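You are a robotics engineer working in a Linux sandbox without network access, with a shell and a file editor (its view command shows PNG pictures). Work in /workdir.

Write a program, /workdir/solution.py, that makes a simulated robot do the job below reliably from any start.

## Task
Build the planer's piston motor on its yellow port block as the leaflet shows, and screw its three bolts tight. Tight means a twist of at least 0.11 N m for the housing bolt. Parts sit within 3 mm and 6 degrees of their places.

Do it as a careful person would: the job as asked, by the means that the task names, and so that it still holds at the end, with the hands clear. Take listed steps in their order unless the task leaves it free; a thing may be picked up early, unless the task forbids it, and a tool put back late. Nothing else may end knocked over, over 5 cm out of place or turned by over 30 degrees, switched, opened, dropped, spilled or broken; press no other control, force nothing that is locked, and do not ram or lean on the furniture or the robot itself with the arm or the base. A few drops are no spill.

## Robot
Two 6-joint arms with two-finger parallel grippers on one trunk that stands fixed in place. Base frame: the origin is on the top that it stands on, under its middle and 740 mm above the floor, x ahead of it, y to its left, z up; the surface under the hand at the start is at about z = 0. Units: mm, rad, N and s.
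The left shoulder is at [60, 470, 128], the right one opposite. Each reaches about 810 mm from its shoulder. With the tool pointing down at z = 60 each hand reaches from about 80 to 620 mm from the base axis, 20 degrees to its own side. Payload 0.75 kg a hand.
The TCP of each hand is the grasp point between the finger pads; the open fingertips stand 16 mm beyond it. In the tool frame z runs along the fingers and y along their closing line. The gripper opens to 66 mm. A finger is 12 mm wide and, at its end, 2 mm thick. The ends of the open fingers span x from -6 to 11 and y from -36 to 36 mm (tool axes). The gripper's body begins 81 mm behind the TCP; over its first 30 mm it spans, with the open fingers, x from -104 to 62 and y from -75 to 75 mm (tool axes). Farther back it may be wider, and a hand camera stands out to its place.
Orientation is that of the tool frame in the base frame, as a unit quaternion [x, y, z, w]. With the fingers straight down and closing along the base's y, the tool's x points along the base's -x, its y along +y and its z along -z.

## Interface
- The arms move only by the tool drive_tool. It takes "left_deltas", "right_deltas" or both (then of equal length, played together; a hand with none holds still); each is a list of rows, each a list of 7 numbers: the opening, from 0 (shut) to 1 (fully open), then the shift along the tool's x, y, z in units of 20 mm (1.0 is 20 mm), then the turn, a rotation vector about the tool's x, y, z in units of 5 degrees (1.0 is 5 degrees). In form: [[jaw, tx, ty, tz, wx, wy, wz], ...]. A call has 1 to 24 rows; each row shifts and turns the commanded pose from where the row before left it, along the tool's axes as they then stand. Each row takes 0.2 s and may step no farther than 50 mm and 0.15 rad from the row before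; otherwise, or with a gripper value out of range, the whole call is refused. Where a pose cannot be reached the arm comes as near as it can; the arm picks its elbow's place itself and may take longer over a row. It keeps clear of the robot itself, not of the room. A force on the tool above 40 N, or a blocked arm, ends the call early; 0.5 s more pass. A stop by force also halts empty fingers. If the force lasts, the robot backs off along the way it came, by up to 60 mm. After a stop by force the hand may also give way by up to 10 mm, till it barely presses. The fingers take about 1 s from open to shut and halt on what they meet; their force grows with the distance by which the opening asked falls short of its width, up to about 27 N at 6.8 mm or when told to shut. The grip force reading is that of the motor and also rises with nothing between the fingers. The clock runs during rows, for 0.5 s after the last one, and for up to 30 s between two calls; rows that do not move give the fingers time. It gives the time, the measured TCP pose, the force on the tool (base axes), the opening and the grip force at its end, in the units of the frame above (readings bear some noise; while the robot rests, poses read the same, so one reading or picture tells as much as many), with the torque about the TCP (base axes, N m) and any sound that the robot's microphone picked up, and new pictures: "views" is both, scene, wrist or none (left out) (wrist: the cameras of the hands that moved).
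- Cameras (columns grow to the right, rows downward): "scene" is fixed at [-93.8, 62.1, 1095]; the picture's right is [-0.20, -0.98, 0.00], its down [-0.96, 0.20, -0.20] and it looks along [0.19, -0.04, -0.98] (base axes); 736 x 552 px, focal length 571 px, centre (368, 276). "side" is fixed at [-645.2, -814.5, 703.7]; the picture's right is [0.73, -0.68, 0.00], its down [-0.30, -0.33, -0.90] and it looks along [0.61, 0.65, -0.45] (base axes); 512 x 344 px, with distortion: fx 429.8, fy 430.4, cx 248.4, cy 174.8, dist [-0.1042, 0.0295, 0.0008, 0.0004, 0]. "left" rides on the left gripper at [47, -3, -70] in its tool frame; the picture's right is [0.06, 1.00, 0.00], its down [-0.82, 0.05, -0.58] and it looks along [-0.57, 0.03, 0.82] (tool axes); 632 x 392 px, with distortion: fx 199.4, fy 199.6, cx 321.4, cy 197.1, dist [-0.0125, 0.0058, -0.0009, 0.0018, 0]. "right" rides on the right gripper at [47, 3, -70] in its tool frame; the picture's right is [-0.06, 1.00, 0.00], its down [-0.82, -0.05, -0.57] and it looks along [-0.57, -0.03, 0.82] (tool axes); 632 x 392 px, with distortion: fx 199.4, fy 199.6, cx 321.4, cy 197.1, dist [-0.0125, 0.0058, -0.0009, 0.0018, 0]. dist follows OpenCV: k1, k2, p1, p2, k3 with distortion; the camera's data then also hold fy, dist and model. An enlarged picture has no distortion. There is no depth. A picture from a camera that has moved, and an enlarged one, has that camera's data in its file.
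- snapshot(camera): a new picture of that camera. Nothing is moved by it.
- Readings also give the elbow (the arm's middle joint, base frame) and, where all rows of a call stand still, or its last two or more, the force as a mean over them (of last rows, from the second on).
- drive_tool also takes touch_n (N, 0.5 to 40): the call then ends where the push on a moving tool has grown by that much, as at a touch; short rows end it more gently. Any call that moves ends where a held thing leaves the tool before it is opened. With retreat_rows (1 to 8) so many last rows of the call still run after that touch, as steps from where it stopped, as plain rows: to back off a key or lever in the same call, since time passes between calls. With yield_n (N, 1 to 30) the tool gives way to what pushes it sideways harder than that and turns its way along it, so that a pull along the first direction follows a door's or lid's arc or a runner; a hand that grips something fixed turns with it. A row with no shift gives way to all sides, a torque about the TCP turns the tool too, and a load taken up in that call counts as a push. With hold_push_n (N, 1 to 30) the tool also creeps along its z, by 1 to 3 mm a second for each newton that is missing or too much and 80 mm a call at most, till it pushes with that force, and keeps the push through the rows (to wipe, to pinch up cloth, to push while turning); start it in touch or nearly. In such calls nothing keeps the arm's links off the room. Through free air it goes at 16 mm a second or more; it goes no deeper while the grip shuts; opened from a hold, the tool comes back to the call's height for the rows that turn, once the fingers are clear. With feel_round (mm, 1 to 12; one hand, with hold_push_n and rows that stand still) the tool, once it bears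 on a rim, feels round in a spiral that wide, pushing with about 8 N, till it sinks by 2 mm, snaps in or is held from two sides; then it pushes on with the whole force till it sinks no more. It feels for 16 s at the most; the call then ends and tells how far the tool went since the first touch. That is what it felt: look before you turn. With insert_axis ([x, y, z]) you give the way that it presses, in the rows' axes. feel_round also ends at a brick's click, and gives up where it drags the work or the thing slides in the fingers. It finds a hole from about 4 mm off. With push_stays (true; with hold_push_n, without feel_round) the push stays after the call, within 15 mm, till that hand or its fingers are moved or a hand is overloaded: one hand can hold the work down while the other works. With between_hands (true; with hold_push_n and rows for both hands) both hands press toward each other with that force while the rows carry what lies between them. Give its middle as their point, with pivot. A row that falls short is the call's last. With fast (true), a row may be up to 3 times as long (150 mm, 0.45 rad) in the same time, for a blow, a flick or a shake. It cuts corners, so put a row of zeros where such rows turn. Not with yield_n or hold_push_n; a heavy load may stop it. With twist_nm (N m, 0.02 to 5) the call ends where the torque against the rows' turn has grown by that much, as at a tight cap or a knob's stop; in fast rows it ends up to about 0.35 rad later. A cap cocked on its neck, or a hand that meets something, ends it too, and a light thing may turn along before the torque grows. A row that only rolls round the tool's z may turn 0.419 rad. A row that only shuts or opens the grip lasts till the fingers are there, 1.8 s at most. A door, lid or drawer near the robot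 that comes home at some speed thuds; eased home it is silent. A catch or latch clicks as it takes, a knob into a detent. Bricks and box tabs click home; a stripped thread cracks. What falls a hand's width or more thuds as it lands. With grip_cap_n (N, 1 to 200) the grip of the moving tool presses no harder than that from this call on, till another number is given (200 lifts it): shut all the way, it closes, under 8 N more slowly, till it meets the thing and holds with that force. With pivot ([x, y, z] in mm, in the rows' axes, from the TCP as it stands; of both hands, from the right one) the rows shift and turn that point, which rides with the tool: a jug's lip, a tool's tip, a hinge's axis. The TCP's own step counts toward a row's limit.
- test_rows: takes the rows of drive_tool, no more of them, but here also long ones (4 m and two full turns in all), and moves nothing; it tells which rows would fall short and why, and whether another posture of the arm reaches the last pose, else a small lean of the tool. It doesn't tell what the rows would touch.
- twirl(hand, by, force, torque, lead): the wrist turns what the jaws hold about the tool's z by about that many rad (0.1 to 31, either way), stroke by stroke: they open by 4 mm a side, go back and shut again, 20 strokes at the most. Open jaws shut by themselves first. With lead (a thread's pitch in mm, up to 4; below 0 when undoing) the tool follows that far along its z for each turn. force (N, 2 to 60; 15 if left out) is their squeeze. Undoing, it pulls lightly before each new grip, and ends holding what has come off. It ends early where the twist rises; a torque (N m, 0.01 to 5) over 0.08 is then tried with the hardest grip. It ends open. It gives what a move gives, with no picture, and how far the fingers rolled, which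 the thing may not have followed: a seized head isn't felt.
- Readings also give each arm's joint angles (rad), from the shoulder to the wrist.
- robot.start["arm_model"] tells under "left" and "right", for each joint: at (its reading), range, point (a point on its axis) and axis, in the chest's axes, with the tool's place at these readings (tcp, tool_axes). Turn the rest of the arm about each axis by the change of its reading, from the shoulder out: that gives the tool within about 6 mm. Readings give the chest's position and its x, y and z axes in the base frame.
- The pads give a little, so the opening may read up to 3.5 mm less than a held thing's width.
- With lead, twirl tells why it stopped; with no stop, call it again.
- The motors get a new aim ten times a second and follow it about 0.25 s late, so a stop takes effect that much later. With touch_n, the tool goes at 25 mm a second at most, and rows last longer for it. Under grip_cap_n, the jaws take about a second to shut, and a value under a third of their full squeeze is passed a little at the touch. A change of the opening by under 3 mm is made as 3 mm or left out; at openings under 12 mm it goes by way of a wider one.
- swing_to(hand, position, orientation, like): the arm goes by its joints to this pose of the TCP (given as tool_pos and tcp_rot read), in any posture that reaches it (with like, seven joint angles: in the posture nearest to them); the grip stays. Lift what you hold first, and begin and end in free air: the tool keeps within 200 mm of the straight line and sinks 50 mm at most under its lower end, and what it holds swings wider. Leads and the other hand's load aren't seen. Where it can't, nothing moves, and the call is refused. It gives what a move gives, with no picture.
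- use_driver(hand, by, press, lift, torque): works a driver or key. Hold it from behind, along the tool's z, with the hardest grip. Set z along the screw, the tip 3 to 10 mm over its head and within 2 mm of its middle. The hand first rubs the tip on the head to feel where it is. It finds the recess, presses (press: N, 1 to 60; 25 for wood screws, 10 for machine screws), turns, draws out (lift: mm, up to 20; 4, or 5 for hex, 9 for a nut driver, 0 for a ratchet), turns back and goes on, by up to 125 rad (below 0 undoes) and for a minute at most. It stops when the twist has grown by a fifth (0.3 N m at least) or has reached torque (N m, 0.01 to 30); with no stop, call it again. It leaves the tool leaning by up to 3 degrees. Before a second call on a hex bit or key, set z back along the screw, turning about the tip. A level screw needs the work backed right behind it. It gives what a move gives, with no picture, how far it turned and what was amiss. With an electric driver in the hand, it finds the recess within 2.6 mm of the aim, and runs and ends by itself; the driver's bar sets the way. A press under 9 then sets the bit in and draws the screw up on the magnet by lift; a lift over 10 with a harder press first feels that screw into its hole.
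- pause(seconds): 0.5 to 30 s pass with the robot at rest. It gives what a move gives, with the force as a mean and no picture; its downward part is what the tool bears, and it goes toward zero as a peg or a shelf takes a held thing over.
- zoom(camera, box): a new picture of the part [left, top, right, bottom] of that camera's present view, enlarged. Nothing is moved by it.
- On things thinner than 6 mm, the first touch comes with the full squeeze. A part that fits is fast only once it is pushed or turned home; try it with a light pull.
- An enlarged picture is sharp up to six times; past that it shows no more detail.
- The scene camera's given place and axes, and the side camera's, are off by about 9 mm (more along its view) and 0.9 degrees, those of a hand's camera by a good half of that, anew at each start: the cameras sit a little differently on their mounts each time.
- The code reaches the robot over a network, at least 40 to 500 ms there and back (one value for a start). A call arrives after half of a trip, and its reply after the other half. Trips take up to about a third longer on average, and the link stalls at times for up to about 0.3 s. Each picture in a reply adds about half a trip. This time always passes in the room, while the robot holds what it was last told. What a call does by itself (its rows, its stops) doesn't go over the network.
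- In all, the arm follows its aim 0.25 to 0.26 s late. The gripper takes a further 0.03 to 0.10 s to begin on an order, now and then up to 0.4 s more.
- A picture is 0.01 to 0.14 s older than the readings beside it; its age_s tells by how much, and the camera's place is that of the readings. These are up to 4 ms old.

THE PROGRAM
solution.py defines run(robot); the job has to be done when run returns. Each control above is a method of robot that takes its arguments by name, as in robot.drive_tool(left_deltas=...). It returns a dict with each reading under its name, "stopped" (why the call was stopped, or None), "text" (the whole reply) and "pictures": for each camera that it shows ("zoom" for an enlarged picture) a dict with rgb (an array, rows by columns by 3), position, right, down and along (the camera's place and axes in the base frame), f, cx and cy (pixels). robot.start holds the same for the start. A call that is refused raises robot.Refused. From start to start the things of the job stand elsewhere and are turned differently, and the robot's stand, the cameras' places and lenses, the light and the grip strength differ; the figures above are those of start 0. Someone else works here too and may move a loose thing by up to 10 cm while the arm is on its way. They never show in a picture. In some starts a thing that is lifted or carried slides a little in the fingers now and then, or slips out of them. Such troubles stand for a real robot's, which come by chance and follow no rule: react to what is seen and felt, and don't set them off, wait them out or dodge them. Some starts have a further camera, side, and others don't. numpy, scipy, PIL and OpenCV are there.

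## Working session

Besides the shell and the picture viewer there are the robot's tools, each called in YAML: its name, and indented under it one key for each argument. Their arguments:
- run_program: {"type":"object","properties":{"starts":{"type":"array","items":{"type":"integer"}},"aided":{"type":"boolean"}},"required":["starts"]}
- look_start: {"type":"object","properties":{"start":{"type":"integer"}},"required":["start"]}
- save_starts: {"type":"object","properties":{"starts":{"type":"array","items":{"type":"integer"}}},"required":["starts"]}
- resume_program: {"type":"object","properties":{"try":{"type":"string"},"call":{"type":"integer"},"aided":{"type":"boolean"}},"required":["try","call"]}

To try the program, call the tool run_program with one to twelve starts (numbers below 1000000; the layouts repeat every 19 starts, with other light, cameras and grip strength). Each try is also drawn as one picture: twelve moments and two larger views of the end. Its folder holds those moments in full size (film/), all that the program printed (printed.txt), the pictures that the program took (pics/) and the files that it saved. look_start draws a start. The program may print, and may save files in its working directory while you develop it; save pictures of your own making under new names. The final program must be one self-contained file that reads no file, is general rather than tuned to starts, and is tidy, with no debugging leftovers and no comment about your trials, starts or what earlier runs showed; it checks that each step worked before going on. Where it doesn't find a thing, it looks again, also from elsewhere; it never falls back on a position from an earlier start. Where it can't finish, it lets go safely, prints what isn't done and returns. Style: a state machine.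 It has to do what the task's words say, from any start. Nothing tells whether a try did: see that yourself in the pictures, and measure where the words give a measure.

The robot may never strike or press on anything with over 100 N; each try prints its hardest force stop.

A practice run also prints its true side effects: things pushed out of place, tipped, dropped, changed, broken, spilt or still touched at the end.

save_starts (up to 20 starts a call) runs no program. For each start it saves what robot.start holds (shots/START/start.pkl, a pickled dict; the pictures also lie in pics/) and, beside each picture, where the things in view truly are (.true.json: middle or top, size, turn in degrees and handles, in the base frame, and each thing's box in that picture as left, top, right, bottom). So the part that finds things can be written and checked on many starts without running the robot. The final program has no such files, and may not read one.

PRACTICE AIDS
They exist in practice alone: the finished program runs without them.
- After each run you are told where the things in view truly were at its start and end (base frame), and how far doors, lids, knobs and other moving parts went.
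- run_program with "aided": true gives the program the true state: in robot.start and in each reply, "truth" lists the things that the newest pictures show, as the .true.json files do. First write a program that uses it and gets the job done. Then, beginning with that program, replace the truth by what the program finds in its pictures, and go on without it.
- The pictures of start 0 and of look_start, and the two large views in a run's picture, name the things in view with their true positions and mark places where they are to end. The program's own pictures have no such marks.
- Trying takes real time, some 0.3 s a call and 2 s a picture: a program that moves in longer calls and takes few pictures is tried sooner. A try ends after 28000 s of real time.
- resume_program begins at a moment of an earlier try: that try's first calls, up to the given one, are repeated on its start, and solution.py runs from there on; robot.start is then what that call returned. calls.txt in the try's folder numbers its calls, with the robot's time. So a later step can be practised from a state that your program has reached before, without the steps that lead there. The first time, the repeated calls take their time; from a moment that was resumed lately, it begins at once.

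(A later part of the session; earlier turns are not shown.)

```bash
cd /workdir; cat src/60_hands.py
```

```text
# ------------------------------------------------------------------------------------- handling

# For each part: the height of the fingertips above its foot, its width there, and the tool's lean.
GRIPS = {VALVE: (-1.0, 59, 0), BARREL: (24.0, 60, 0), GUIDE: (1.0, 28.5, 0), RETAINER: (-2.0, 60, 0),
         PISTON: (41.0, 13.5, 0), SHAFT: (90.0, 16, 0), THRUST: (-1.5, 59, 0),
         HOUSING: (83.0, 31, 9 * DEG), BOLT: (93.2, 13, 12 * DEG)}
# For a rod that has fallen over: where along it the fingers take it, its width there, and the light
# squeeze under which it swings upright.
SIDE_GRIPS = {PISTON: (47.0, 14, 1.5), SHAFT: (99.0, 16, 5), BOLT: (89.5, 17, 2)}
# The tilts, in degrees, at which a lost part is looked for.
TILTS = {PISTON: [0, 90], SHAFT: [0, 70, 90], BOLT: [0, 70, 90], VALVE: [0, 20], RETAINER: [0, 20], THRUST: [0, 20],
         GUIDE: [0, 25], BARREL: [0, 15], HOUSING: [0, 10]}
PAD = 1.5
TIPS = UP * TIP
CRUISE = 125.0
BENCH = (-20, -400, 450, 400)


def hand_points(width):
    """Points on the outside of a gripper, its camera and its wrist, in the tool frame."""
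    fingers = [(x, sign * (width / 2 + out), TIP - back) for back in range(0, 61, 6) for sign in (-1, 1)
               for x in np.linspace(-3 - 0.35 * back, 8 + 0.2 * back, 4) for out in (0.1 * back, 2 + 0.55 * back)]
    body = [(x, y, z) for x in np.linspace(-104, 62, 9) for y in np.linspace(-75, 75, 9) for z in (-81, -111)]
    camera = [(x, y, -55) for x in (35, 55, 78) for y in (-25, -8, 8, 25)]
    wrist = [(x, y, z) for x, y in ring(42, 10) for z in (-150, -195, -240)]
    return np.array(fingers + body + camera + wrist)


def split(area, size):
    """An area (x0, y0, x1, y1), cut into pieces no larger than `size`."""
    xs, ys = (np.linspace(area[i], area[i + 2], int((area[i + 2] - area[i]) / size) + 2) for i in (0, 1))
    return [(x0, y0, x1, y1) for x0, x1 in zip(xs, xs[1:]) for y0, y1 in zip(ys, ys[1:])]


class Hold:
    """A way to take a part: where on its axis, how far the tips reach past that, and the tool's attitude."""

    def __init__(self, thing, station, past, width, heading, lean, awkwardness=0.0):
        self.thing, self.station, self.past, self.width = thing, station, past, width
        self.heading, self.lean, self.awkwardness = heading, lean, awkwardness
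        self.opening = min(OPENING, width + (9 if past else 12))

    def tool(self, above=0.0):
        point, bottom = apply(self.thing.pose, UP * self.station), self.thing.shape.bottom(self.thing.pose)
        point[2] = above + (max(point[2], bottom + 0.3) if bottom < RAIL_TOP / 2 else point[2])
        return pointing_down(point, self.heading, self.lean) @ pose((-PAD, 0, self.past - TIP))


def holds(thing, headings):
    """The ways to take a thing: at one of the headings if it stands, else with the fingers beside its tilt."""
    (station, width, lean), tilt = GRIPS[thing.shape], tilt_of(thing.pose)
    if tilt < 12 * DEG:
        return [Hold(thing, station, 0, width, heading, lean) for heading in headings]
    ways, uphill = [], np.arctan2(thing.pose[1, 2], thing.pose[0, 2])
    for heading, sign in ((uphill, 1), (uphill + np.pi, -1)):
        for lean in np.arange(-33, 34, 11) * DEG:
            slant = lean + sign * tilt
            if thing.shape in SIDE_GRIPS and is_fallen(thing.pose):
                side, side_width, _ = SIDE_GRIPS[thing.shape]
                ways.append(Hold(thing, side, 4.5 - 3 * abs(lean), side_width, heading, lean, 30 * abs(lean)))
            elif abs(slant) < 22 * DEG:
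                ways.append(Hold(thing, station, 0, width, heading, lean, 25 * abs(slant) + 20 * (slant < -0.2)))
    return ways


class Hands(Sight):
    """Moves the hands among the things, looks for parts and takes hold of them."""

    def __init__(self, robot):
        super().__init__(robot)
        self.block, self.tray, self.stand = self.fixtures = [Thing(shape) for shape in (BLOCK, TRAY, STAND)]

    def frontier(self, height, thing=None):
        """How far ahead the air is free at a height. The leaflet leans back behind the work."""
        feet = [other.middle[0] + min(other.shape.radius, 60) for other in (self.block, thing) if other in self.things]
        return max(feet, default=BENCH[2] - 150) + 25 + 0.55 * height

    def crowding(self, tool, width, thing):
        """How much a hand at a thing lacks of room from all else. The fingertips may come close above things."""
        local = hand_points(width)
        points = apply(tool, local)
        heights = points[:, 2] + np.clip(8 - (TIP - local[:, 2]) / 4, 0, 8)
        rooms = [heights, self.frontier(points[:, 2], thing) - points[:, 0], np.hypot(*points[:, :2].T) - 30]
        rooms += [np.maximum(gaps, heights - top) for gaps, top in self.obstacles(points, thing)]
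        return sum(max(0, 10 - room.min()) ** 2 for room in rooms) / 2

    def headroom(self, arm, tool):
        """The least height at which a tool pose, with the arm's load, is well above everything."""
        points = hand_points(arm.width)
        if arm.load:
            skin = arm.load.shape.skin
            points = np.r_[points, apply(arm.grip, np.r_[skin, skin[::3] * [0.3, 0.3, 1]])]
        points = apply(tool, points)
        lifts = [top + 15 - points[gaps < 22, 2].min() for gaps, top in self.obstacles(points, arm.load)
                 if gaps.min() < 22]
        return tool[2, 3] + max(0, CRUISE - points[:, 2].min(), *lifts)

    def travel(self, arm, target):
        """Carries the tool over everything on its way, and down to the target."""
        if arm.adrift or not arm.load:
            arm.settle()
        poses = [arm.tool(joints) for joints in [arm.joints] + arm.line(arm.joints, arm.joints_for(target), 25)]
        needs = np.array([self.headroom(arm, T) for T in poses])
        heights = np.minimum(np.maximum.accumulate(needs), np.maximum.accumulate(needs[::-1])[::-1])
        arm.move(*[raised(T, height - T[2, 3]) for T, height in zip(poses, heights)], target)

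    def hover(self, arm, point, height, turn=0.0, back=0.0):
        """Faces a point from a height and from `back` short of it, as nearly as the hand comfortably can."""
        heading, shoulder = arm.bearing(point) + turn, arm.chain.points[0, :2]
        place = point[:2] - ring(back, 1, heading)[0]
        place[0] = min(place[0], self.frontier(height) - 75)
        place *= max(1, 150 / np.linalg.norm(place))
        place = shoulder + ring(np.clip(distance_across(place, shoulder), 160, 495), 1, arm.bearing(place))[0]
        self.travel(arm, pointing_down((*place, height), heading))

    def park(self, arm):
        self.hover(arm, arm.chain.points[0] + [290, 0, 0], 240)

    def call_arm(self, point):
        """Makes the arm on that point's side the working one, with the other out of its way."""
        arm = min(self.arms, key=lambda arm: distance_across(arm.chain.points[0], point))
        if arm is not self.arm:
            self.park(self.arm)
            self.arm = arm
        return arm

    def overlook(self, point, height, turn, back):
        """Brings an open hand over a point, and corrects its arm's offsets on the fixtures in view."""
        arm = self.call_arm(point)
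        arm.jaw = 1.0
        self.hover(arm, point, height, turn, back)
        view = self.picture(arm)
        for fixture in self.fixtures:
            if fixture in self.things and distance_across(fixture.middle, arm.tool()[:3, 3]) < 330:
                self.observe(arm, view, fixture)
        return arm

    def confirm(self, thing, guess):
        """Looks at a guess from up to three sides. Keeps the thing there if two of them show it."""
        shape, votes = thing.shape, []
        self.expect(thing, guess, 4, 4, 0.1, 0.5)
        for turn in (0.3, -0.9, 1.4):
            arm = self.overlook(thing.middle, max(thing.middle[2] + 90 + shape.radius, CRUISE + 20), turn, 30)
            view = self.picture(arm, thing.corners(25))
            fit = self.match(arm, self.blotted(arm, view, thing) if is_fallen(guess) else view, thing)
            votes.append(fit.merit * min(1, fit.count / 120) > 0.33 and self.is_kind(view, shape, fit.T))
            if votes[-1]:
                self.estimate.update(arm, thing, fit)
            if votes.count(votes[-1]) == 2:
                break
        self.forget(thing)
        if votes[-1] and shape.bottom(thing.pose) > -9 and not self.occupied(thing.pose, shape):
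            self.things.append(thing)
        return thing in self.things

    def comb(self, thing, area, floors, turn):
        """The likeliest poses of a thing, standing or fallen, in an area."""
        shape, ranked = thing.shape, []
        arm = self.overlook(np.reshape(area, (2, 2)).mean(axis=0), 235, turn, 35)
        view = self.blotted(arm, self.tile(arm, area, shape.radius)[0])
        places = plan_search(view, arm.as_camera()[0], shape, floors, DEG * np.array(TILTS.get(shape, [0])), area, 5)
        for score, T in places:
            ends = [T, T @ pose(2 * shape.middle, DOWN)] if is_fallen(T) else [T]
            merit, T = max((self.trial(arm, view, thing, end) for end in ends), key=lambda trial: trial[0])
            if merit:
                ranked.append((merit + score / 12, T))
        return [T for _, T in sorted(ranked, key=lambda entry: -entry[0])[:2]]

    def seek(self, thing, floors, guesses=()):
        """Looks for a thing with the hands' cameras: at the guesses, round the first, then all over the bench."""
        areas, refuted = split(BENCH, 165), []
        searches = [(area, turn) for turn in (0, 1.3) for area in areas]
        if any(self.confirm(thing, guess) for guess in guesses):
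            return
        if guesses:
            near = apply(guesses[0], thing.shape.middle)[:2]
            searches.sort(key=lambda search: distance_across(np.reshape(search[0], (2, 2)).mean(axis=0), near)
                          + 150 * search[1])
            searches[:0] = [((*(near - 100), *(near + 100)), turn) for turn in (0, -1.3)]
        for area, turn in searches:
            for T in self.comb(thing, area, floors, turn):
                middle = apply(T, thing.shape.middle)
                if sum(distance_across(middle, place) < 20 for place in refuted) < 2 and self.confirm(thing, T):
                    return
                refuted.append(middle)
        raise Lost("the %s is nowhere to be seen" % thing.shape.name)

    def pinch(self, arm, target, width, turn_slack=0.02):
        """Shuts the fingers at a pose. Where they meet the thing too low or too high, tries again."""
        opening = arm.jaw * OPENING
        for _ in range(3):
            arm.steer(target, TIPS, [0.8, 0.8, 1.1, 0.012, 0.012, turn_slack])
            arm.set_jaw(0)
            excess = arm.width - width + 1
            if abs(excess) < 2.4:
                return
            arm.set_jaw(opening)
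            if excess < -6:
                break
            target = raised(target, 1.5 * np.sign(excess))
        raise Trouble("the fingers missed")

    def best_hold(self, arm, thing, headings):
        """The way to take a thing that leaves the hand most room, and how awkward it is."""
        ways = [(hold.awkwardness + self.crowding(hold.tool(), hold.opening, thing) + arm.strain(hold.tool()), hold)
                for hold in holds(thing, headings)]
        ways = sorted((way for way in ways if way[0] < 1500), key=lambda way: way[0])
        for cost, hold in ways:
            if arm.clears_body(hold.tool()):
                return hold, cost
        raise Trouble("the %s cannot be taken as it lies" % thing.shape.name)

    def grasp(self, arm, thing, headings):
        """Takes hold of a thing, looking at it three times on the way down."""
        hold, cost = self.best_hold(arm, thing, headings)
        stage = 13 if cost > 40 or is_fallen(thing.pose) else 100
        tips = apply(hold.tool(), TIPS)[2]
        depth = apply(thing.pose, thing.shape.skin)[:, 2].max() - tips
        arm.jaw = hold.opening / OPENING
        self.travel(arm, hold.tool(max(depth + 45, CRUISE - tips)))
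        self.spot(arm, thing, 35, [thing.rack] if thing.rack else [])
        arm.lower(hold.tool(depth + 9), 15, stage)
        self.spot(arm, thing, 12)
        arm.steer(hold.tool(depth + 4), TIPS, [1, 1, 2.5, 0.015, 0.015, 0.02])
        arm.lower(hold.tool(1), 8, stage)
        self.spot(arm, thing, 10)
        self.pinch(arm, hold.tool(), hold.width)
        grip = inv(arm.tool()) @ thing.pose
        squaring = rot(np.cross(grip[:3, 2], grip[:3, 2] * [1, 0, 1]))
        arm.grip = pose(grip[:3, 3] * [1, 0, 1], squaring @ grip[:3, :3])
        arm.load, arm.held_width, thing.holder = thing, arm.width, arm

    def dangle(self, arm):
        """Lifts a fallen rod by its top with a light grip, so that it comes to hang between the fingers."""
        thing, tool = arm.load, arm.tool()
        station, _, squeeze = SIDE_GRIPS[thing.shape]
        pivot = apply(arm.grip, UP * station)
        lifted = pointing_down(apply(tool, pivot) + UP * (station + 12), yaw_of(tool @ pose(rotation=DOWN))) @ pose(-pivot)
        try:
            arm.limit_grip(squeeze)
            arm.move(lifted, pace=5, free=False)
        finally:
            arm.limit_grip(200)
        self.check_swing(arm, pivot)

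    def let_go(self, arm, T):
        """Opens the fingers, expects the load to come to rest at T, and draws the hand off."""
        thing = arm.load
        arm.relax()
        arm.set_jaw(GRIPS[thing.shape][1] + 9)
        arm.load = None
        self.expect(thing, T, 0.8, 2.5, 0.015, 0.4 if thing.shape is BOLT else 0.04)
        depth = apply(T, thing.shape.skin)[:, 2].max() - apply(arm.tool(), TIPS)[2]
        arm.move(raised(arm.tool(), max(depth, 5) + 30), pace=8, free=False)
```

```bash
cd /workdir; cat src/70_fitting.py src/80_job.py
```

```text
# -------------------------------------------------------------------------------------- fitting

SHIFTS = np.c_[np.r_[np.zeros((3, 2)), ring(0.9, 5), ring(1.6, 6)], np.zeros(14)]
TURNS = np.c_[np.zeros((14, 2)), DEG * np.array([0, 4, -4, 8, -8, 12, -12, 16, -16, 20, 2, -2, 6, -6])]
TIGHT = 0.16
PITCH = 1.25


class Level:
    """A point on a thing that the foot of a part has to pass, or to end at.

    `tries` lists the shifts and turns with which to try again where the part is held up there.
    """

    def __init__(self, thing, z, at=AXIS, tries=SHIFTS):
        self.thing, self.point, self.tries = thing, np.array([*at, z], float), tries

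    def position(self):
        return apply(self.thing.pose, self.point)


class Step:
    """A part, the narrow places on its way, its seat, and the things to steer by.

    The part ends turned like the thing that bears its seat. It is led until its foot is `end` above
    the seat, but the fingertips stay `tips` above it.
    """

    def __init__(self, part, gates, seat, marks, tips=-50.0, end=-3.0):
        self.part, self.gates, self.seat, self.marks = part, gates, seat, marks
        self.tips, self.end = tips, end
        self.origin, self.pickup, self.troubles = None, None, 0

    def place(self):
        return upright(*self.seat.position(), yaw_of(self.seat.thing.pose))


class Fitter(Hands):
    """Leads held parts through narrow places to their seats, and drives the bolts."""

    def watch(self, step):
        """Looks at the held part and at the things to steer by, which may have been nudged."""
        for mark in step.marks[1:]:
            turn = 0.04 if mark.shape is ROTOR else 0.005
            self.estimate.loosen(mark, np.diag(np.square([0.1, 0.1, 0.03, 0.001, 0.001, turn])))
        if not self.look(self.arm, step.marks, step.marks[1:]):
            raise Trouble("the place for the %s is not seen" % step.part.shape.name)

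    def over(self, step, level, height, shift=(0, 0, 0)):
        """The tool's pose that holds the part upright, with its foot `height` above a level."""
        foot = level.position() + [*shift[:2], height]
        return upright(*foot, yaw_of(step.place()) + shift[2]) @ inv(self.arm.grip)

    def height(self, step, level):
        return step.part.pose[2, 3] - level.position()[2]

    def lowest(self, step, level):
        """How low the foot may be led, as a height above a level: a little past the seat, if the fingers allow."""
        fingers = hand_points(self.arm.width)
        tips = apply(inv(self.arm.grip), fingers[fingers[:, 2] > 0])[:, 2].min()
        return step.seat.position()[2] - level.position()[2] + max(step.end, step.tips + 0.5 - tips)

    def best_turn(self, step):
        """Of the turns at which the held part looks the same, the one that suits the hand best, as (cost, turn)."""
        arm, place = self.arm, step.place()
        seat, start = raised(place, self.lowest(step, step.seat)), pose(step.gates[0].position() + 30 * UP, place[:3, :3])

        def cost(turn):
            hand = inv(arm.grip @ upright(yaw=turn))
            return self.crowding(seat @ hand, arm.width + 9, arm.load) + arm.strain(seat @ hand) + arm.strain(start @ hand)
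        return min((cost(turn), turn) for turn in np.arange(0, 6.28, arm.load.shape.period or 10 * DEG))

    def sink(self, step, level, height, shift):
        """Lowers the part in short stages, so that it never presses hard where it is held up."""
        start = self.height(step, level)
        for stage in np.linspace(start, height, int(abs(start - height) / 14) + 2)[1:]:
            self.arm.move(self.over(step, level, stage, shift), pace=5, free=False)
            if self.height(step, level) > stage + 6:
                raise Trouble("the %s is held up" % step.part.shape.name)

    def enter(self, step, gate, turn):
        """Lowers the part through a gate; where it is held up, lifts it and aims anew. Gives the turn that did it."""
        arm = self.arm
        slack = [0.6, 0.6, 1.5, 0.012, 0.012, 0.012 if step.part.shape.period else 0.03]
        for shift in gate.tries + turn:
            arm.steer(self.over(step, gate, 2.5, shift), arm.grip[:3, 3], slack)
            self.watch(step)
            arm.steer(self.over(step, gate, 2.5, shift), arm.grip[:3, 3], slack)
            arm.move(self.over(step, gate, max(-6.5, self.lowest(step, gate)), shift), pace=3, free=False)
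            if self.height(step, gate) < -2.8 or self.height(step, step.seat) < 2:
                return shift * UP
            arm.move(raised(arm.tool(), 4), free=False)
        raise Trouble("the %s does not go in" % step.part.shape.name)

    def insert(self, step):
        """Carries the part through its gates and down to its seat, or to where it is let slide onto it."""
        turn = np.zeros(3)
        self.travel(self.arm, self.over(step, step.gates[0], 20))
        self.watch(step)
        self.arm.move(self.over(step, step.gates[0], 4), pace=8)
        for gate in step.gates:
            if self.height(step, gate) > 6:
                self.sink(step, gate, 3, turn)
            turn = self.enter(step, gate, turn)
        end = self.lowest(step, step.seat)
        self.sink(step, step.seat, end, turn)
        if end < 3:
            self.watch(step)
            if self.height(step, step.seat) > max(end, 0) + 2.8 or tilt_of(step.part.pose) > 6 * DEG:
                raise Trouble("the %s does not reach its seat" % step.part.shape.name)

    def square_up(self, step, rotor):
        """Turns the rotor back by the held shaft, where seeking the splines has dragged it round."""
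        for _ in range(4):
            error = wrap(yaw_of(rotor.pose) - yaw_of(self.block.pose), ROTOR.period)
            if abs(error) < 2 * DEG:
                return
            self.arm.move(step.part.pose @ upright(yaw=-error) @ inv(self.arm.grip), free=False)
            self.watch(step)

    def is_seated(self, step):
        error, shape = twist_between(step.place(), step.part.pose), step.part.shape
        turn = wrap(error[5], shape.period) if shape.period and shape is not BOLT else 0
        return max(np.hypot(*error[:2]), abs(error[2])) < 2.8 and max(tilt_of(step.part.pose), abs(turn)) < 5 * DEG

    def on_head(self, bolt, above):
        """The tool's pose over a bolt's head, square to its flats, with the wrist rolled far back."""
        heading = self.arm.bearing(bolt.middle) + 2.2
        heading += wrap(yaw_of(bolt.pose) + 30 * DEG - heading, BOLT.period)
        return pointing_down(apply(bolt.pose, UP * GRIPS[BOLT][0]) + UP * (TIP + above), heading)

    def stroke(self, step):
        """Turns a bolt as far as the wrist goes. Tells whether it stopped and then bore the full twist."""
        arm, bolt = self.arm, step.part
        arm.move(self.on_head(bolt, 11), pace=5)
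        self.spot(arm, bolt, 10, step.marks)
        arm.steer(self.on_head(bolt, 10), TIPS, [1, 1, 2, 0.012, 0.012, 0.06])
        arm.move(self.on_head(bolt, 0.5), pace=5)
        self.pinch(arm, self.on_head(bolt, 0), GRIPS[BOLT][1], 0.06)
        arm.push(-4 * UP)
        start, twists = arm.joints[5], []
        stopped = arm.roll(2.6 - start, 0.25, twist_nm=TIGHT)
        turned = arm.joints[5] - start
        if stopped:
            twists = [arm.twist for _ in range(3) if not arm.roll(0.07, 0.1)]
        bolt.place = bolt.place @ upright(z=-PITCH * turned / (2 * np.pi), yaw=-turned)
        self.estimate.loosen(bolt, np.diag(np.square([0.2, 0.2, 0.7, 0, 0, 0.1])))
        arm.relax()
        arm.set_jaw(23)
        arm.move(raised(arm.tool(), 12), pace=6, free=False)
        arm.settle()
        return len(twists) == 3 and np.median(twists) > TIGHT


# ------------------------------------------------------------------------------------------ job

class Job(Fitter):
    """The state machine. Each state does one piece of the work, checks it, and gives the next state."""

    def __init__(self, robot):
        super().__init__(robot)
        self.rotor = Thing(ROTOR)
        self.pistons = [Thing(PISTON, self.tray) for _ in TRAY_HOLES]
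        self.shaft, self.bolts = Thing(SHAFT, self.stand), [Thing(BOLT, self.stand) for _ in BOLT_HOLES]
        self.plates = [Thing(shape) for shape in (VALVE, RETAINER, THRUST)]
        self.loose = [Thing(shape) for shape in (HOUSING, BARREL, GUIDE)]
        self.steps = self.leaflet()
        self.untightened = self.steps[-len(self.bolts):]
        self.rail = Thing(RAIL)

    def leaflet(self):
        """The steps in the leaflet's order."""
        block, shaft = self.block, self.shaft
        (valve, retainer, thrust), (housing, barrel, guide) = self.plates, self.loose
        return [
            Step(valve, [Level(block, 59)], Level(block, 48), [block], 0),
            Step(barrel, [Level(block, 59)], Level(block, 53), [block]),
            Step(guide, [Level(barrel, 48)], Level(barrel, 40), [block, barrel], 0),
            Step(retainer, [Level(guide, 14)], Level(barrel, 48), [block, barrel, guide], -7),
            *[Step(piston, [Level(retainer, 4, bore), Level(barrel, 40, bore)], Level(barrel, 7, bore),
                   [block, barrel, retainer], 50) for piston, bore in zip(self.pistons, BORES)],
            Step(shaft, [Level(barrel, 48), Level(barrel, 17.6, tries=TURNS), Level(block, 59)], Level(barrel, 1.3),
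                 [block, barrel, self.rotor]),
            Step(thrust, [Level(shaft, 107), Level(shaft, 61.5)], Level(barrel, 56), [block, barrel, shaft], -3),
            Step(housing, [Level(block, 114), Level(block, 89.5), Level(block, 48)], Level(block, 44), [block]),
            *[Step(bolt, [Level(housing, 80, lug)], Level(housing, -2, lug), [block, housing], 83, 3.5)
              for bolt, lug in zip(self.bolts, LUGS)]]

    @property
    def step(self):
        return (self.steps + self.untightened)[0]

    def floors(self, thing):
        """The heights of what a thing may rest on."""
        return [0, RAIL_TOP] if thing in self.plates else [0, TRAY.height] if thing.shape in RODS else [0]

    def run(self, state):
        while state:
            try:
                state = state()
            except (Trouble, self.robot.Refused, np.linalg.LinAlgError) as trouble:
                print("Trouble:", trouble)
                state = self.after_trouble(state, trouble)

    def after_trouble(self, state, trouble):
        if state in (self.give_up, self.finish):
            return self.report
        self.step.troubles += 1
        if self.step.troubles > 8 or isinstance(trouble, Lost):
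            return self.give_up
        self.estimate.loosen(self.arm, np.eye(6) * 0.01 ** 2)
        return state if state in (self.survey, self.measure) else self.recover

    def survey(self):
        """Clears the scene camera's view, and finds the fixtures and the loose parts in it."""
        for arm in self.arms:
            self.park(arm)
        whole = [self.tile(self.scene, BENCH, 25)]
        tiles = [self.tile(self.scene, area, 40) for area in split(BENCH, 300)]
        for thing in self.fixtures + self.loose[:2] + self.plates + self.loose[2:]:
            large, floor = thing.shape not in GRIPS, RAIL_TOP if thing in self.plates else 0
            self.forget(thing)
            fit, T = self.find_in_scene(whole if large else tiles, thing.shape, floor)
            if fit.support > (0.3 if large else 0.42):
                self.expect(thing, T, 40, turn=0.1)
                self.estimate.update(self.scene, thing, fit)
        return self.measure

    def measure(self):
        """Tunes both hands' cameras on the block, places the racks, and finds what is still missing."""
        self.hunt(self.block)
        for arm in self.arms[::-1]:
            self.tune(self.call_arm(arm.chain.points[0]))
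            if arm is self.arms[1]:
                self.read_racks()
        for thing in self.loose + self.plates:
            self.hunt(thing)
        places = np.array([plate.middle[:2] for plate in self.plates])
        dx, dy = np.linalg.svd(places - places.mean(axis=0))[2][0]
        self.expect(self.rail, upright(*places.mean(axis=0), 0, np.arctan2(dy, dx)), 3)
        self.step.troubles = 0
        return self.fetch

    def hunt(self, thing):
        """Finds a thing with the hands, if the scene camera has not shown it."""
        if thing not in self.things:
            self.seek(thing, self.floors(thing))
            floor = min(self.floors(thing), key=lambda z: abs(z - thing.pose[2, 3]))
            self.expect(thing, upright(*thing.pose[:2, 3], floor, yaw_of(thing.pose)), 10, turn=0.1)

    def tune(self, arm):
        """Finds where a hand's camera sits and how its arm is bent."""
        arm.jaw = 1.0
        for height, turn in ((200, 0), (170, 1.2), (170, -1.2), (150, 0)):
            self.hover(arm, self.block.middle, height, turn)
            if self.calibrate(arm):
                break
        else:
            raise Trouble("the fingers are not seen")
        self.spot(arm, self.block, 50)
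        for turn in (0.6, -0.6):
            self.hover(arm, self.block.middle, 145, turn)
            self.spot(arm, self.block, 10)

    def read_racks(self):
        """Places the tray and the stand, and sees from the side at which end of the stand the shaft is."""
        for rack in (self.tray, self.stand):
            self.hunt(rack)
            arm = self.call_arm(rack.middle)
            for turn in (1, 0):
                self.hover(arm, rack.middle, 190, turn)
                self.spot(arm, rack, 25)
        stand = self.stand
        self.hover(arm, stand.middle, 180, wrap(yaw_of(stand.pose), np.pi) - arm.bearing(stand.middle), 100)
        self.spot(arm, stand, 25)
        view = self.picture(arm, np.r_[stand.corners(), stand.corners() + UP * 80])

        def likeness(T):
            stand.place = T
            for part, hole in zip([self.shaft] + self.bolts + self.pistons, [SHAFT_HOLE] + BOLT_HOLES + TRAY_HOLES):
                self.expect(part, part.rack.pose @ upright(*hole, 4), 0.9, 0.5, 0.02, 0.5 * (part in self.bolts) + 0.01)
            return sum(self.match(arm, view, part).merit for part in (self.shaft, self.bolts[-1]))
        likeness(max([stand.pose, stand.pose @ upright(yaw=np.pi)], key=likeness))
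        for bolt in self.bolts:
            self.observe(arm, view, bolt)

    def fetch(self):
        """Takes the next part: a bolt by its flats, a plate on the rail from beside the rail."""
        step, part = self.step, self.step.part
        headings = np.arange(0, 360, 15) * DEG
        if part.shape is BOLT:
            headings = yaw_of(part.pose) + np.arange(30, 360, 60) * DEG
        elif part in self.plates and abs(part.pose[2, 3] - RAIL_TOP) < 6:
            headings = yaw_of(self.rail.pose) + np.array([0, np.pi])
        arm = self.call_arm(part.middle)
        self.grasp(arm, part, headings)
        step.origin, step.pickup = part.pose, arm.tool()
        self.look(arm, [])
        if part.shape in RODS and is_fallen(part.pose):
            self.dangle(arm)
        else:
            arm.move(raised(arm.tool(), 40), pace=8, free=False)
        return self.fit

    def fit(self):
        """Sets the held part in its place, or in that of a like part where the hand has more room."""
        step, options = self.step, []
        for other in self.steps:
            if other.part.shape is step.part.shape and all(cost > 50 for cost, _, _ in options):
                options.append((*self.best_turn(other), other))
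        _, turn, other = min(options, key=lambda option: option[0])
        step.gates, step.seat, other.gates, other.seat = other.gates, other.seat, step.gates, step.seat
        self.arm.grip = self.arm.grip @ upright(yaw=turn)
        self.insert(step)
        if step.part is self.shaft:
            self.square_up(step, self.rotor)
        self.let_go(self.arm, upright(*step.seat.position(), yaw_of(step.part.pose)))
        return self.check

    def check(self):
        """Makes sure that the part sits where it belongs."""
        step, part, retainer = self.step, self.step.part, self.plates[1]
        self.spot(self.arm, part, 20, step.marks)
        if not self.is_seated(step):
            raise Trouble("the %s is not seated" % part.shape.name)
        if part is retainer:
            turn = yaw_of(part.pose) - yaw_of(step.place())
            part.place = part.place @ upright(yaw=wrap(turn, RETAINER.period) - turn)
        if part.shape is PISTON and self.steps[1].part is self.shaft:
            self.forget(retainer, *self.pistons)
            self.expect(self.rotor, retainer.pose, 0.5, 0.5)
        self.steps.pop(0).troubles = 0
        return self.fetch if self.steps else self.tighten

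    def tighten(self):
        """Screws the next bolt down until it bears the twist with its head on the housing."""
        step, arm = self.step, self.arm
        bolt, arm.jaw = step.part, 23 / OPENING
        self.travel(arm, self.on_head(bolt, 18))
        if not any(self.stroke(step) for _ in range(12)):
            raise Trouble("a bolt does not get tight")
        self.spot(arm, bolt, 10, step.marks)
        if self.height(step, step.gates[0]) > -86.5:
            raise Trouble("a bolt sticks before its head is down")
        self.untightened.pop(0)
        return self.tighten if self.untightened else self.finish

    def recover(self):
        """Draws the hand back, and goes on from what it still holds."""
        step, arm, part = self.step, self.arm, self.step.part
        if arm.holds():
            engaged = distance_across(part.pose[:3, 3], step.seat.position()) < 30
            arm.move(raised(arm.tool(), max(10, engaged * (20 - self.height(step, step.gates[0])))), pace=8, free=False)
            return self.fit
        if arm.load:
            shift = (part.middle - apply(step.origin, part.shape.middle)) * [1, 1, 0]
            arm.load = None
            self.expect(part, pose(shift) @ step.origin, 3)
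        arm.set_jaw(GRIPS[part.shape][1] + 10)
        arm.move(raised(arm.tool(), self.headroom(arm, arm.tool()) - arm.tool()[2, 3] + 5), pace=12, free=False)
        if self.steps:
            return self.find
        self.expect(part, part.pose, 1, 2, 0.01, 0.5)
        return self.tighten

    def find(self):
        """Looks for the part again. A fallen one then waits until the like ones are fitted and out of its way."""
        step, part = self.step, self.step.part
        guesses = [part.pose]
        if step.origin is not None and distance_across(step.origin[:3, 3], part.pose[:3, 3]) > 5:
            guesses.append(step.origin)
        self.seek(part, self.floors(part), guesses)
        if distance_across(part.middle, step.seat.position()) < 15:
            self.spot(self.arm, part, 20, step.marks)
            if self.is_seated(step):
                return self.check
        if is_fallen(part.pose):
            self.steps.insert(sum(other.part.shape is part.shape for other in self.steps) - 1, self.steps.pop(0))
        return self.fetch

    def give_up(self):
        """Sets a held part down where it came from."""
        step, arm = self.step, self.arm
        if arm.holds():
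            self.travel(arm, raised(step.pickup, 45))
            arm.move(step.pickup, pace=5, free=False)
            self.let_go(arm, step.origin)
        return self.finish

    def finish(self):
        self.park(self.arm)
        return self.report

    def report(self):
        if self.steps:
            print("Not fitted:", ", ".join(step.part.shape.name for step in self.steps))
        if self.untightened:
            print("Bolts not tight:", len(self.untightened))
        else:
            print("The motor is built and its bolts are tight.")


def run(robot):
    cv2.setNumThreads(1)
    job = Job(robot)
    job.run(job.survey)
```

```bash
cd /workdir; cat dev/harness.py; echo ------; cat dev/drop.py; echo ------; cat dev/p1.py; echo -----; cat dev/ed.py; echo ----; cat dev/r.sh dev/n.sh; echo ---; cat dev/lib.py; ls runs | tail -30
```

```text
# ======================= DEV HARNESS
import pickle, time, os, sys, io, traceback
np.set_printoptions(linewidth=200, suppress=True, precision=2)
CAP=[3000]; LOG=[]; FITS=[]; CALL=[0]; T0=time.time()
_note=open('notes.txt','a',buffering=1)
def note(*a): print('[%d]'%CALL[0],*a,file=_note)
TR={}
def log_truth(tr):
    for t in (tr['things'] if isinstance(tr,dict) else tr):
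        k=t.get('name'); v=[t.get(a) for a in('centre','yaw','tilt')]
        key=(k,str(v))
        if key not in TR: TR[key]=1; note('     truth',k,v)
class Rec:
    def __init__(s, robot): s.r=robot; s.start=robot.start; s.Refused=robot.Refused; s.tag=''; s.last=robot.start
    def __getattr__(s,n):
        f=getattr(s.r,n)
        def g(**k):
            CALL[0]+=1
            if n=='test_rows': return f(**k)
            if time.time()-T0>CAP[0]: raise TimeoutError('dev cap')
            o=f(**k)
            for c,p in (o.get('pictures') or {}).items(): p['call']=CALL[0]
            r={a:b for a,b in o.items() if a not in('pictures',)}
            if n=='zoom': r['cam']={a:b for a,b in o['pictures']['zoom'].items() if a!='rgb'}
            else:
                s.last=o
                if n in('drive_tool','swing_to') and not o.get('stopped'): r.pop('text',None)
            if o.get('stopped'): note(n,'STOPPED',o.get('stopped'))
            if o.get('truth'): log_truth(o['truth'])
            for a in o:
                if 'sound' in a or 'heard' in a: note('SOUND',a,o[a])
            LOG.append((CALL[0],n,s.tag,k,r))
            return o
        return g
_vi=View.__init__
def _view_init(self,p): _vi(self,p); self.call=p.get('call',0)
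View.__init__=_view_init
_locate=locate
def locate(view,shape,prior,doubt,others=(),**k):
    t=time.process_time(); f=_locate(view,shape,prior,doubt,others,**k); d=twist_between(prior,f.T)
    R=prior[:3,:3]
    FITS.append(dict(call=view.call,shape=shape.name,prior=prior,doubt=doubt,others=[(s.name,T) for s,T in others],T=f.T,support=f.support,merit=f.merit,mask=cv2.imencode('.png',view.mask)[1]))
    note('   fit %-16s f%4d sup %.2f mer %.2f d'%(shape.name,view.f,f.support,f.merit),d[:3]@R,np.degrees(d[3:]@R),'chi %.1f cpu %.2f'%(np.sqrt(d@np.linalg.solve(doubt,d)),time.process_time()-t))
    return f
class _P(pickle.Pickler):
    def persistent_id(s,o):
        if isinstance(o,Rec): return ('robot',0)
        if isinstance(o,Shape): return ('shape',o.name)
        if isinstance(o,type) and globals().get(o.__name__) is o: return ('class',o.__name__)
        if isinstance(o,np.ndarray) and o.ndim==3 and o.size>100000: return ('none',0)
def checkpoint(obj,name):
    with open('state_%04d_%s.pkl'%(CALL[0],name),'wb') as f: _P(f).dump(obj)
    if name.startswith('check'): dump()
def restore(path,robot):
    class U(pickle.Unpickler):
        def persistent_load(s,i):
            if i[0]=='robot': return robot
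            if i[0]=='none': return None
            if i[0]=='class': return globals()[i[1]]
            return [v for v in globals().values() if isinstance(v,Shape) and v.name==i[1]][0]
    CALL[0]=int(os.path.basename(path).split('_')[1])
    return U(open(path,'rb')).load()
def dump():
    pickle.dump((LOG,FITS),open('log.pkl','wb'))
def run(robot):
    cv2.setNumThreads(1)
    rob=Rec(robot)
    try: dev_main(rob)
    except Exception: traceback.print_exc(limit=-4,file=sys.stdout); note(traceback.format_exc())
    finally: dump(); print('calls',CALL[0],'wall %.0f cpu %.0f'%(time.time()-T0,time.process_time()))
_follow=Arm.follow
def follow(self,path,free=True):
    q0=self.joints; _follow(self,path,free); J=self.chain.forward(self.joints)[1]; e=self.joints-path[-1]
    note('  mv',self.name[0],'n',len(path),'dq',np.round(1000*(path[-1]-q0)).astype(int),'mm',np.round(J[:3]@e,1),'tcp',np.round(self.tool()[:3,3],1),'' if free else 'contact')
Arm.follow=follow
START=int(os.getcwd().split('start')[-1].split('_')[0])
def _state(name):
    f=getattr(Job,name)
    def g(self):
        left=self.steps+self.untightened; st=left[0] if left else None
        note('STATE',name,st and st.part.shape.name,len(self.steps),'t=%.0f'%self.robot.last['time'])
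        try: r=f(self)
        except Exception as e:
            note('TROUBLE',name,st and st.part.shape.name,len(self.steps),repr(e)[:200]); self.next='recover'; checkpoint(self,'trouble%d'%len(self.steps)); dump(); raise
        finally:
            if name=='check':
                e=twist_between(st.place(),st.part.pose); note('PLACED',st.part.shape.name,e[:3],e[3:]/DEG)
        if name=='fetch': note('GRASPED',st.part.shape.name,self.arm.width,self.arm.grip[:3,3],rotvec(self.arm.grip[:3,:3]@DOWN)/DEG)
        if name in('survey','measure'):
            for t in self.things: note('   at',t.shape.name,t.pose[:3,3],'%.1f'%(yaw_of(t.pose)/DEG))
        if name in('check','measure','tighten','fetch'): self.next=r.__name__; checkpoint(self,'%s%d'%(name,len(self.steps)))
        return r
    g.__name__=name; setattr(Job,name,g)
for _n in 'survey measure fetch fit check tighten recover find give_up finish'.split(): _state(_n)
_height=Fitter.height
def _h(self,step,level):
    h=_height(self,step,level); c=sys._getframe(1).f_code.co_name
    if c in('enter','insert','sink','tighten') and (CALL[0],id(level))!=getattr(self,'_l',0): note(' h',c,'z%.0f'%level.position()[2],step.part.pose[:3,3]-level.position(),'F',self.robot.last[self.arm.name+'_force']); self._l=(CALL[0],id(level))
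    return h
Fitter.height=_h
_cg=Sight.check_grip
def _cg2(self,arm,view):
    g=arm.grip; _cg(self,arm,view); d=twist_between(g,arm.grip)
    if np.abs(d[:3]).max()>1.5 or np.abs(d[3:]).max()>0.03: note('SLID',arm.load.shape.name,d[:3],d[3:]/DEG)
Sight.check_grip=_cg2
_roll=Arm.roll
def _roll2(self,a,p,**k):
    r=_roll(self,a,p,**k); note(' roll %.2f'%a,'q %.2f'%self.joints[5],'twist',self.twist,'w',self.width,'STOP' if r else ''); return r
Arm.roll=_roll2
_confirm=Hands.confirm
def _confirm2(self,thing,guess):
    r=_confirm(self,thing,guess); note('CONFIRM',thing.shape.name,r,apply(guess,thing.shape.middle),'%.0f'%(tilt_of(guess)/DEG),'->',thing.middle,'%.0f'%(tilt_of(thing.pose)/DEG)); return r
Hands.confirm=_confirm2
_comb=Hands.comb
def _comb2(self,thing,area,floors,turn):
    r=_comb(self,thing,area,floors,turn); note('COMB',np.round(area),turn,[np.round(apply(T,thing.shape.middle)).tolist() for T in r]); return r
Hands.comb=_comb2
_cs=Sight.check_swing
def _cs2(self,arm,pivot):
    _cs(self,arm,pivot); p=arm.load; note('SWUNG',p.shape.name,'tilt %.0f'%(tilt_of(p.pose)/DEG),p.middle,'w',arm.width,'pivot',apply(inv(arm.grip),pivot))
Sight.check_swing=_cs2
_bh=Hands.best_hold
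def _bh2(self,arm,thing,headings):
    c=CALL[0]; h,cost=_bh(self,arm,thing,headings); note('HOLD',thing.shape.name,'cost %.0f crowd %.0f'%(cost,self.crowding(h.tool(),h.opening,thing)),'head %.0f lean %.0f'%(h.heading/DEG,h.lean/DEG),h.tool()[:3,3],'tests',CALL[0]-c); return h,cost
Hands.best_hold=_bh2
def resume(rob,run,name):
    import glob
    job=restore(sorted(glob.glob('/workdir/runs/%s/state_*_%s.pkl'%(run,name)))[0],rob); return job
def dev_main(rob):
    job=Job(rob); job.run(job.survey)
------
# ---- rehearsal: open the fingers in the carry, to practise the recovery
RNG=np.random.default_rng(START*7+SALT); DONE=set(); ARMED=[None]; SINCE=[None]
def wants(job,part):
    kind=PLAN[START%len(PLAN)]; n=part.shape.name.split()[-1]
    return id(part) not in DONE and RNG.random()<kind.get(n,0)
_insert=Fitter.insert
def insert(self,step):
    w=wants(self,step.part); DONE.add(id(step.part)); arm=self.arm
    if w and step.part.shape in RODS and RNG.random()<0.55:
        d=ring(RNG.uniform(5,14),1,RNG.uniform(0,6.28))[0]; arm.move(pose((*d,0))@arm.tool(),free=False)
        arm.set_jaw(arm.held_width+10); arm.set_jaw(0); note('DROPPED',step.part.shape.name,'row lift',arm.tool()[:3,3]); raise Trouble('rehearsed drop')
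    if w: ARMED[0]=step.part
    _insert(self,step)
Fitter.insert=insert
_play=Arm.play
def play(self,rows,aim,**o):
    if ARMED[0] is not None and self.load is ARMED[0] and len(rows)>6:
        ARMED[0]=None; k=int(RNG.integers(1,max(2,int(0.7*(len(rows)-4)))))
        w=min(1.0,(self.held_width+8)/OPENING)
        _play(self,rows[:k]+[[w,*r[1:]] for r in rows[k:k+2]],aim); self.jaw=0.0
        _play(self,[[0.0,0,0,0,0,0,0]],aim); self.aim=self.joints; self.settle()
        note('DROPPED',self.load.shape.name,'row',k,'of',len(rows),self.tool()[:3,3]); return 'rehearsed drop'
    return _play(self,rows,aim,**o)
Arm.play=play
_after=Job.after_trouble
def after_trouble(self,state,trouble):
    r=_after(self,state,trouble)
    return self.give_up if r==self.recover and self.step.troubles>4 else r
Job.after_trouble=after_trouble
_comb3=Hands.comb; NC=[0]
def comb(self,*a):
    NC[0]+=1
    if NC[0]>7: NC[0]=0; raise Lost('dev: search cut')
    return _comb3(self,*a)
Hands.comb=comb
_seek=Hands.seek
def seek(self,*a): NC[0]=0; return _seek(self,*a)
Hands.seek=seek
_give_up=Job.give_up
def give_up(self):
    note('FAILED',self.step.part.shape.name,len(self.steps))
    _give_up(self)
    if self.steps and self.step.part.shape in(PISTON,BOLT):
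        st=self.steps.pop(0); self.forget(st.part); self.arm.load=None
        if st in self.untightened: self.untightened.remove(st)
        if st.part.shape is PISTON and self.steps[0].part is self.shaft: self.forget(self.plates[1],*self.pistons); self.expect(self.rotor,self.plates[1].pose,0.5,0.5)
        if self.steps: return self.fetch
    return self.finish
give_up.__name__='give_up'; Job.give_up=give_up
_check=Job.check
def check(self):
    r=_check(self)
    return self.finish if self.steps and self.steps[0].part.shape.name.split()[-1]==PLAN[START%len(PLAN)].get('stop') else r
check.__name__='check'; Job.check=check
def dev_main(rob):
    job=Job(rob)
    if NOTIGHT: job.tighten=job.finish
    job.run(job.survey)
------
SALT=2; NOTIGHT=True; CAP[0]=1900
PLAN=[dict(piston=0.8,shaft=1,stop='none')]
-----
def sub(path,a,b):
    s=open(path).read(); assert s.count(a)==1,(path,a,s.count(a)); open(path,'w').write(s.replace(a,b))
def between(path,a,b,new):
    s=open(path).read(); i=s.index(a); j=s.index(b,i); open(path,'w').write(s[:i]+new+s[j:])
HD,SHP,P,V,FI,ES,A,S,H,F,J=['/workdir/src/%s.py'%n for n in '00_head 10_shapes 15_parts 20_vision 25_fingers 30_estimate 40_arm 50_sight 60_hands 70_fitting 80_job'.split()]
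----
#!/bin/bash
# recovery story of a run
W=${W:-130} /workdir/dev/n.sh $1 ${2:-0} ${3:-99999} 'DROPPED|COMB|CONFIRM|SWUNG|TROUBLE|FAILED|PLACED|HOLD|truth.*, ([4-9][0-9]|1[0-9][0-9])\]$' | grep -v "rehearsed\|HOLD.*crowd [0-9] .*lean \(0\|9\|12\) .*tests 1$" | sed 's/PLACED \([a-z ]*\).*/PLACED \1/; s/motor //; s/Trouble//' | uniq -f1
#!/bin/bash
# n.sh RUN from to [egrep-pattern]
awk -v a=$2 -v b=$3 '{n=$1; gsub(/[][]/,"",n); if(n+0>=a && n+0<=b) print}' /workdir/runs/$1/notes.txt | grep -E "${4:-.}" | sed -E 's/ +/ /g; s/ cpu [0-9.]+//; s/\.0([],])/\1/g' | cut -c1-${W:-150}
---
import glob,sys,pickle,json,os,time
sys.path.insert(0,'/workdir/dev')
for _f in sorted(glob.glob('/workdir/src/*.py')): exec(compile(open(_f).read(),_f,'exec'))
from show import load,pics,sheet
from PIL import Image
np.set_printoptions(linewidth=200,suppress=True,precision=2)
SH={v.name:v for v in list(globals().values()) if isinstance(v,Shape)}
class Run:
    def __init__(s,name):
        s.dir=glob.glob('/workdir/runs/'+name)[0]; s.log,s.fits=pickle.load(open(s.dir+'/log.pkl','rb')); s.by={e[0]:e for e in s.log}
        z=s.zooms(); f=sorted(glob.glob(s.dir+'/pics/*_zoom.png'),key=lambda n:int(os.path.basename(n).split('_')[0])); s.files=dict(zip(z,f[-len(z):]))
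    def zooms(s): return [e[0] for e in s.log if e[1]=='zoom']
    def view(s,call):
        p=dict(s.by[call][4]['cam']); p['rgb']=np.array(Image.open(s.files[call]).convert('RGB')); v=View(p); v.call=call
        for f in s.fits:
            if f['call']==call: v.mask=cv2.imdecode(f['mask'],0); break
        return v
    def draw(s,call,k=1.5,prior=False,crop=None):
        v=s.view(call); im=cv2.resize(v.rgb,None,fx=k,fy=k,interpolation=cv2.INTER_CUBIC); t=str(call)
        for f in s.fits:
            if f['call']==call and f['shape'] in SH:
                oth=[(SH[n],T) for n,T in f['others'] if n in SH]
                if prior: overlay(v,SH[f['shape']],f['prior'],oth,k,(255,0,0),im)
                overlay(v,SH[f['shape']],f['T'],oth,k,(0,255,0),im); t+=' %s %.2f'%(f['shape'].split()[-1],f['support'])
        return t,im
def overlay(view,shape,T,others=(),k=2,color=(0,255,0),im=None):
    if im is None: im=cv2.resize(view.rgb,None,fx=k,fy=k,interpolation=cv2.INTER_CUBIC)
    p,t=visible_edges(view,shape,T,others)
    for u,v in np.round((view.project(p)+.5)*k-.5).astype(int): im[v,u]=color
    return im
def crop_to(im,view,shape,T,k=2,pad=20):
    p,t=visible_edges(view,shape,T); q=(view.project(p)+.5)*k
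    a=np.maximum(q.min(0)-pad,0).astype(int); b=(q.max(0)+pad).astype(int)
    return im[a[1]:b[1],a[0]:b[0]]
def rectify(v,T,w,z0,z1,k=8,gain=1.0):
    """view resampled on the plane through the part's axis that faces the camera, with a mm grid"""
    eye=inv(T)[:3,3]; d=eye[:2]/np.hypot(*eye[:2]); side=np.array([-d[1],d[0],0])
    xs=np.arange(-w,w,1/k); zs=np.arange(z1,z0,-1/k); P=xs[None,:,None]*side+zs[:,None,None]*UP
    im=v.sample(v.rgb,v.project(apply(T,P))); im=(255*(im/255.)**(1/gain)).astype('u1')
    for z in range(int(z0)+1,int(z1)):
        y=int((z1-z)*k); im[y,:(16 if z%5==0 else 6)]=(255,0,0); im[y,-(16 if z%5==0 else 6):]=(255,0,0)
        if z%5==0:
            im[y,::4]=(255,0,0); cv2.putText(im,str(z),(17,y+4),0,.4,(255,0,255))
    for x in range(-int(w)+1,int(w)):
        u=int((x+w)*k); im[::(4 if x%5==0 else 10**9),u]=(0,255,0)
        for z in range(int(z0)//10*10+10,int(z1),10): y=int((z1-z)*k); im[max(y-3,0):y+3,u]=(0,255,0)
    return im,np.hypot(*eye[:2]),eye[2]
def samples(runs,shape,least=0.2,cam=None,minf=0):
    out=[]
    for name in runs:
        r=Run(name)
        for f in r.fits:
            c=r.by[f['call']][3]['camera']
            if f['shape']==shape and f['support']>least and c!='scene' and r.by[f['call']][4]['cam']['f']>minf:
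                out.append([r.view(f['call']),f['T'].copy(),[(SH[n],T) for n,T in f['others'] if n in SH],name[:3]+name[9:]+':%d'%f['call'],f['prior']])
    return out
def bundle(make,p0,S,sigmas=(4,3,2,2,1.4,1.4,1,1,.8,.8),sp=1.5,pose_sd=(10,10,10,.05,.05,.05),use_prior=False):
    names=list(p0); th=np.array([p0[k] for k in names],float); t0=th.copy(); n=len(th)
    for sigma in sigmas:
        sh=make(**dict(zip(names,th))); alt=[make(**dict(zip(names,th+1e-4*np.eye(n)[i]))) for i in range(n)]
        N=n+6*len(S); A=np.zeros((N,N)); b=np.zeros(N); A[:n,:n]=np.eye(n)/sp**2; b[:n]=(t0-th)/sp**2; sup=[]
        for k,s in enumerate(S):
            v,T,oth=s[:3]; eye=inv(T)[:3,3]; P,Tn=sh.contours(eye); pts=apply(T,P); keep=np.flatnonzero((pts[:,2]>10)&v.shows(v.project(pts)))
            for (sc,pl),sl in [(o,-1.0) for o in oth]+[((sh,T),0.12)]:
                bk=inv(pl); keep=keep[~sc.hides(apply(bk,pts[keep]),bk[:3,3],sl)]
            pts=pts[keep]; an,no=v.normals(pts,Tn[keep]@T[:3,:3].T); off,st=v.crossings(an,no,int(2.5*sigma+2))
            vo=st*np.exp(-.5*(off/sigma)**2); tot=vo.sum(1); pull=(vo*off).sum(1)/(tot+1e-9); w=tot/(tot+.25)/(6*sigma**2); sup.append(vo.max(1).mean())
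            J=pixel_jacobian(v,pts,no,T[:3,3]); D=np.zeros((len(keep),n))
            for i,a in enumerate(alt):
                Q=list(a.contours(eye))[0]
                if len(Q)==len(P): D[:,i]=(J[:,:3]*((Q-P)[keep]@T[:3,:3].T)).sum(1)/1e-4
            idx=np.r_[np.arange(n),n+6*k+np.arange(6)]; M=np.c_[D,J]
            A[np.ix_(idx,idx)]+=M.T@(M*w[:,None]); b[idx]+=M.T@(w*pull)
            K=np.linalg.inv(spread(T,pose_sd)); A[np.ix_(idx[n:],idx[n:])]+=K
            if use_prior: b[idx[n:]]+=K@twist_between(T,s[4])
        d=np.linalg.solve(A,b)*1.3; th=th+d[:n]
        for k,s in enumerate(S): s[1]=moved(s[1],d[n+6*k:n+6*k+6])
    sd=np.sqrt(np.diag(np.linalg.inv(A))[:n]); print(' '.join('%s=%.2f(%.2f)'%x for x in zip(names,th,sd))); print(' support',np.array(sup))
    return make(**dict(zip(names,th))),dict(zip(names,th))
def show_fits(sh,S,path='/workdir/pics/c1.png',cols=3,w=632,h=392,k=2):
    sheet([(s[3],crop_to(overlay(s[0],sh,s[1],s[2],k),s[0],sh,s[1],k)) for s in S],path,cols,w,h)
class _U(pickle.Unpickler):
    def persistent_load(s,i):
        if i[0] in('robot','none'): return None
        if i[0]=='class': return globals()[i[1]]
        return SH[i[1]]
def state(path): return _U(open(path,'rb')).load()
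026_start22
026_start23
026_start24
026_start25
026_start26
026_start27
027_start28
027_start29
027_start30
027_start31
027_start32
027_start33
027_start34
027_start35
028_start0
028_start1
028_start2
028_start3
028_start4
028_start5
028_start6
028_start7
029_start0
029_start1
029_start2
030_start0
030_start1
030_start2
031_start0
031_start1
```

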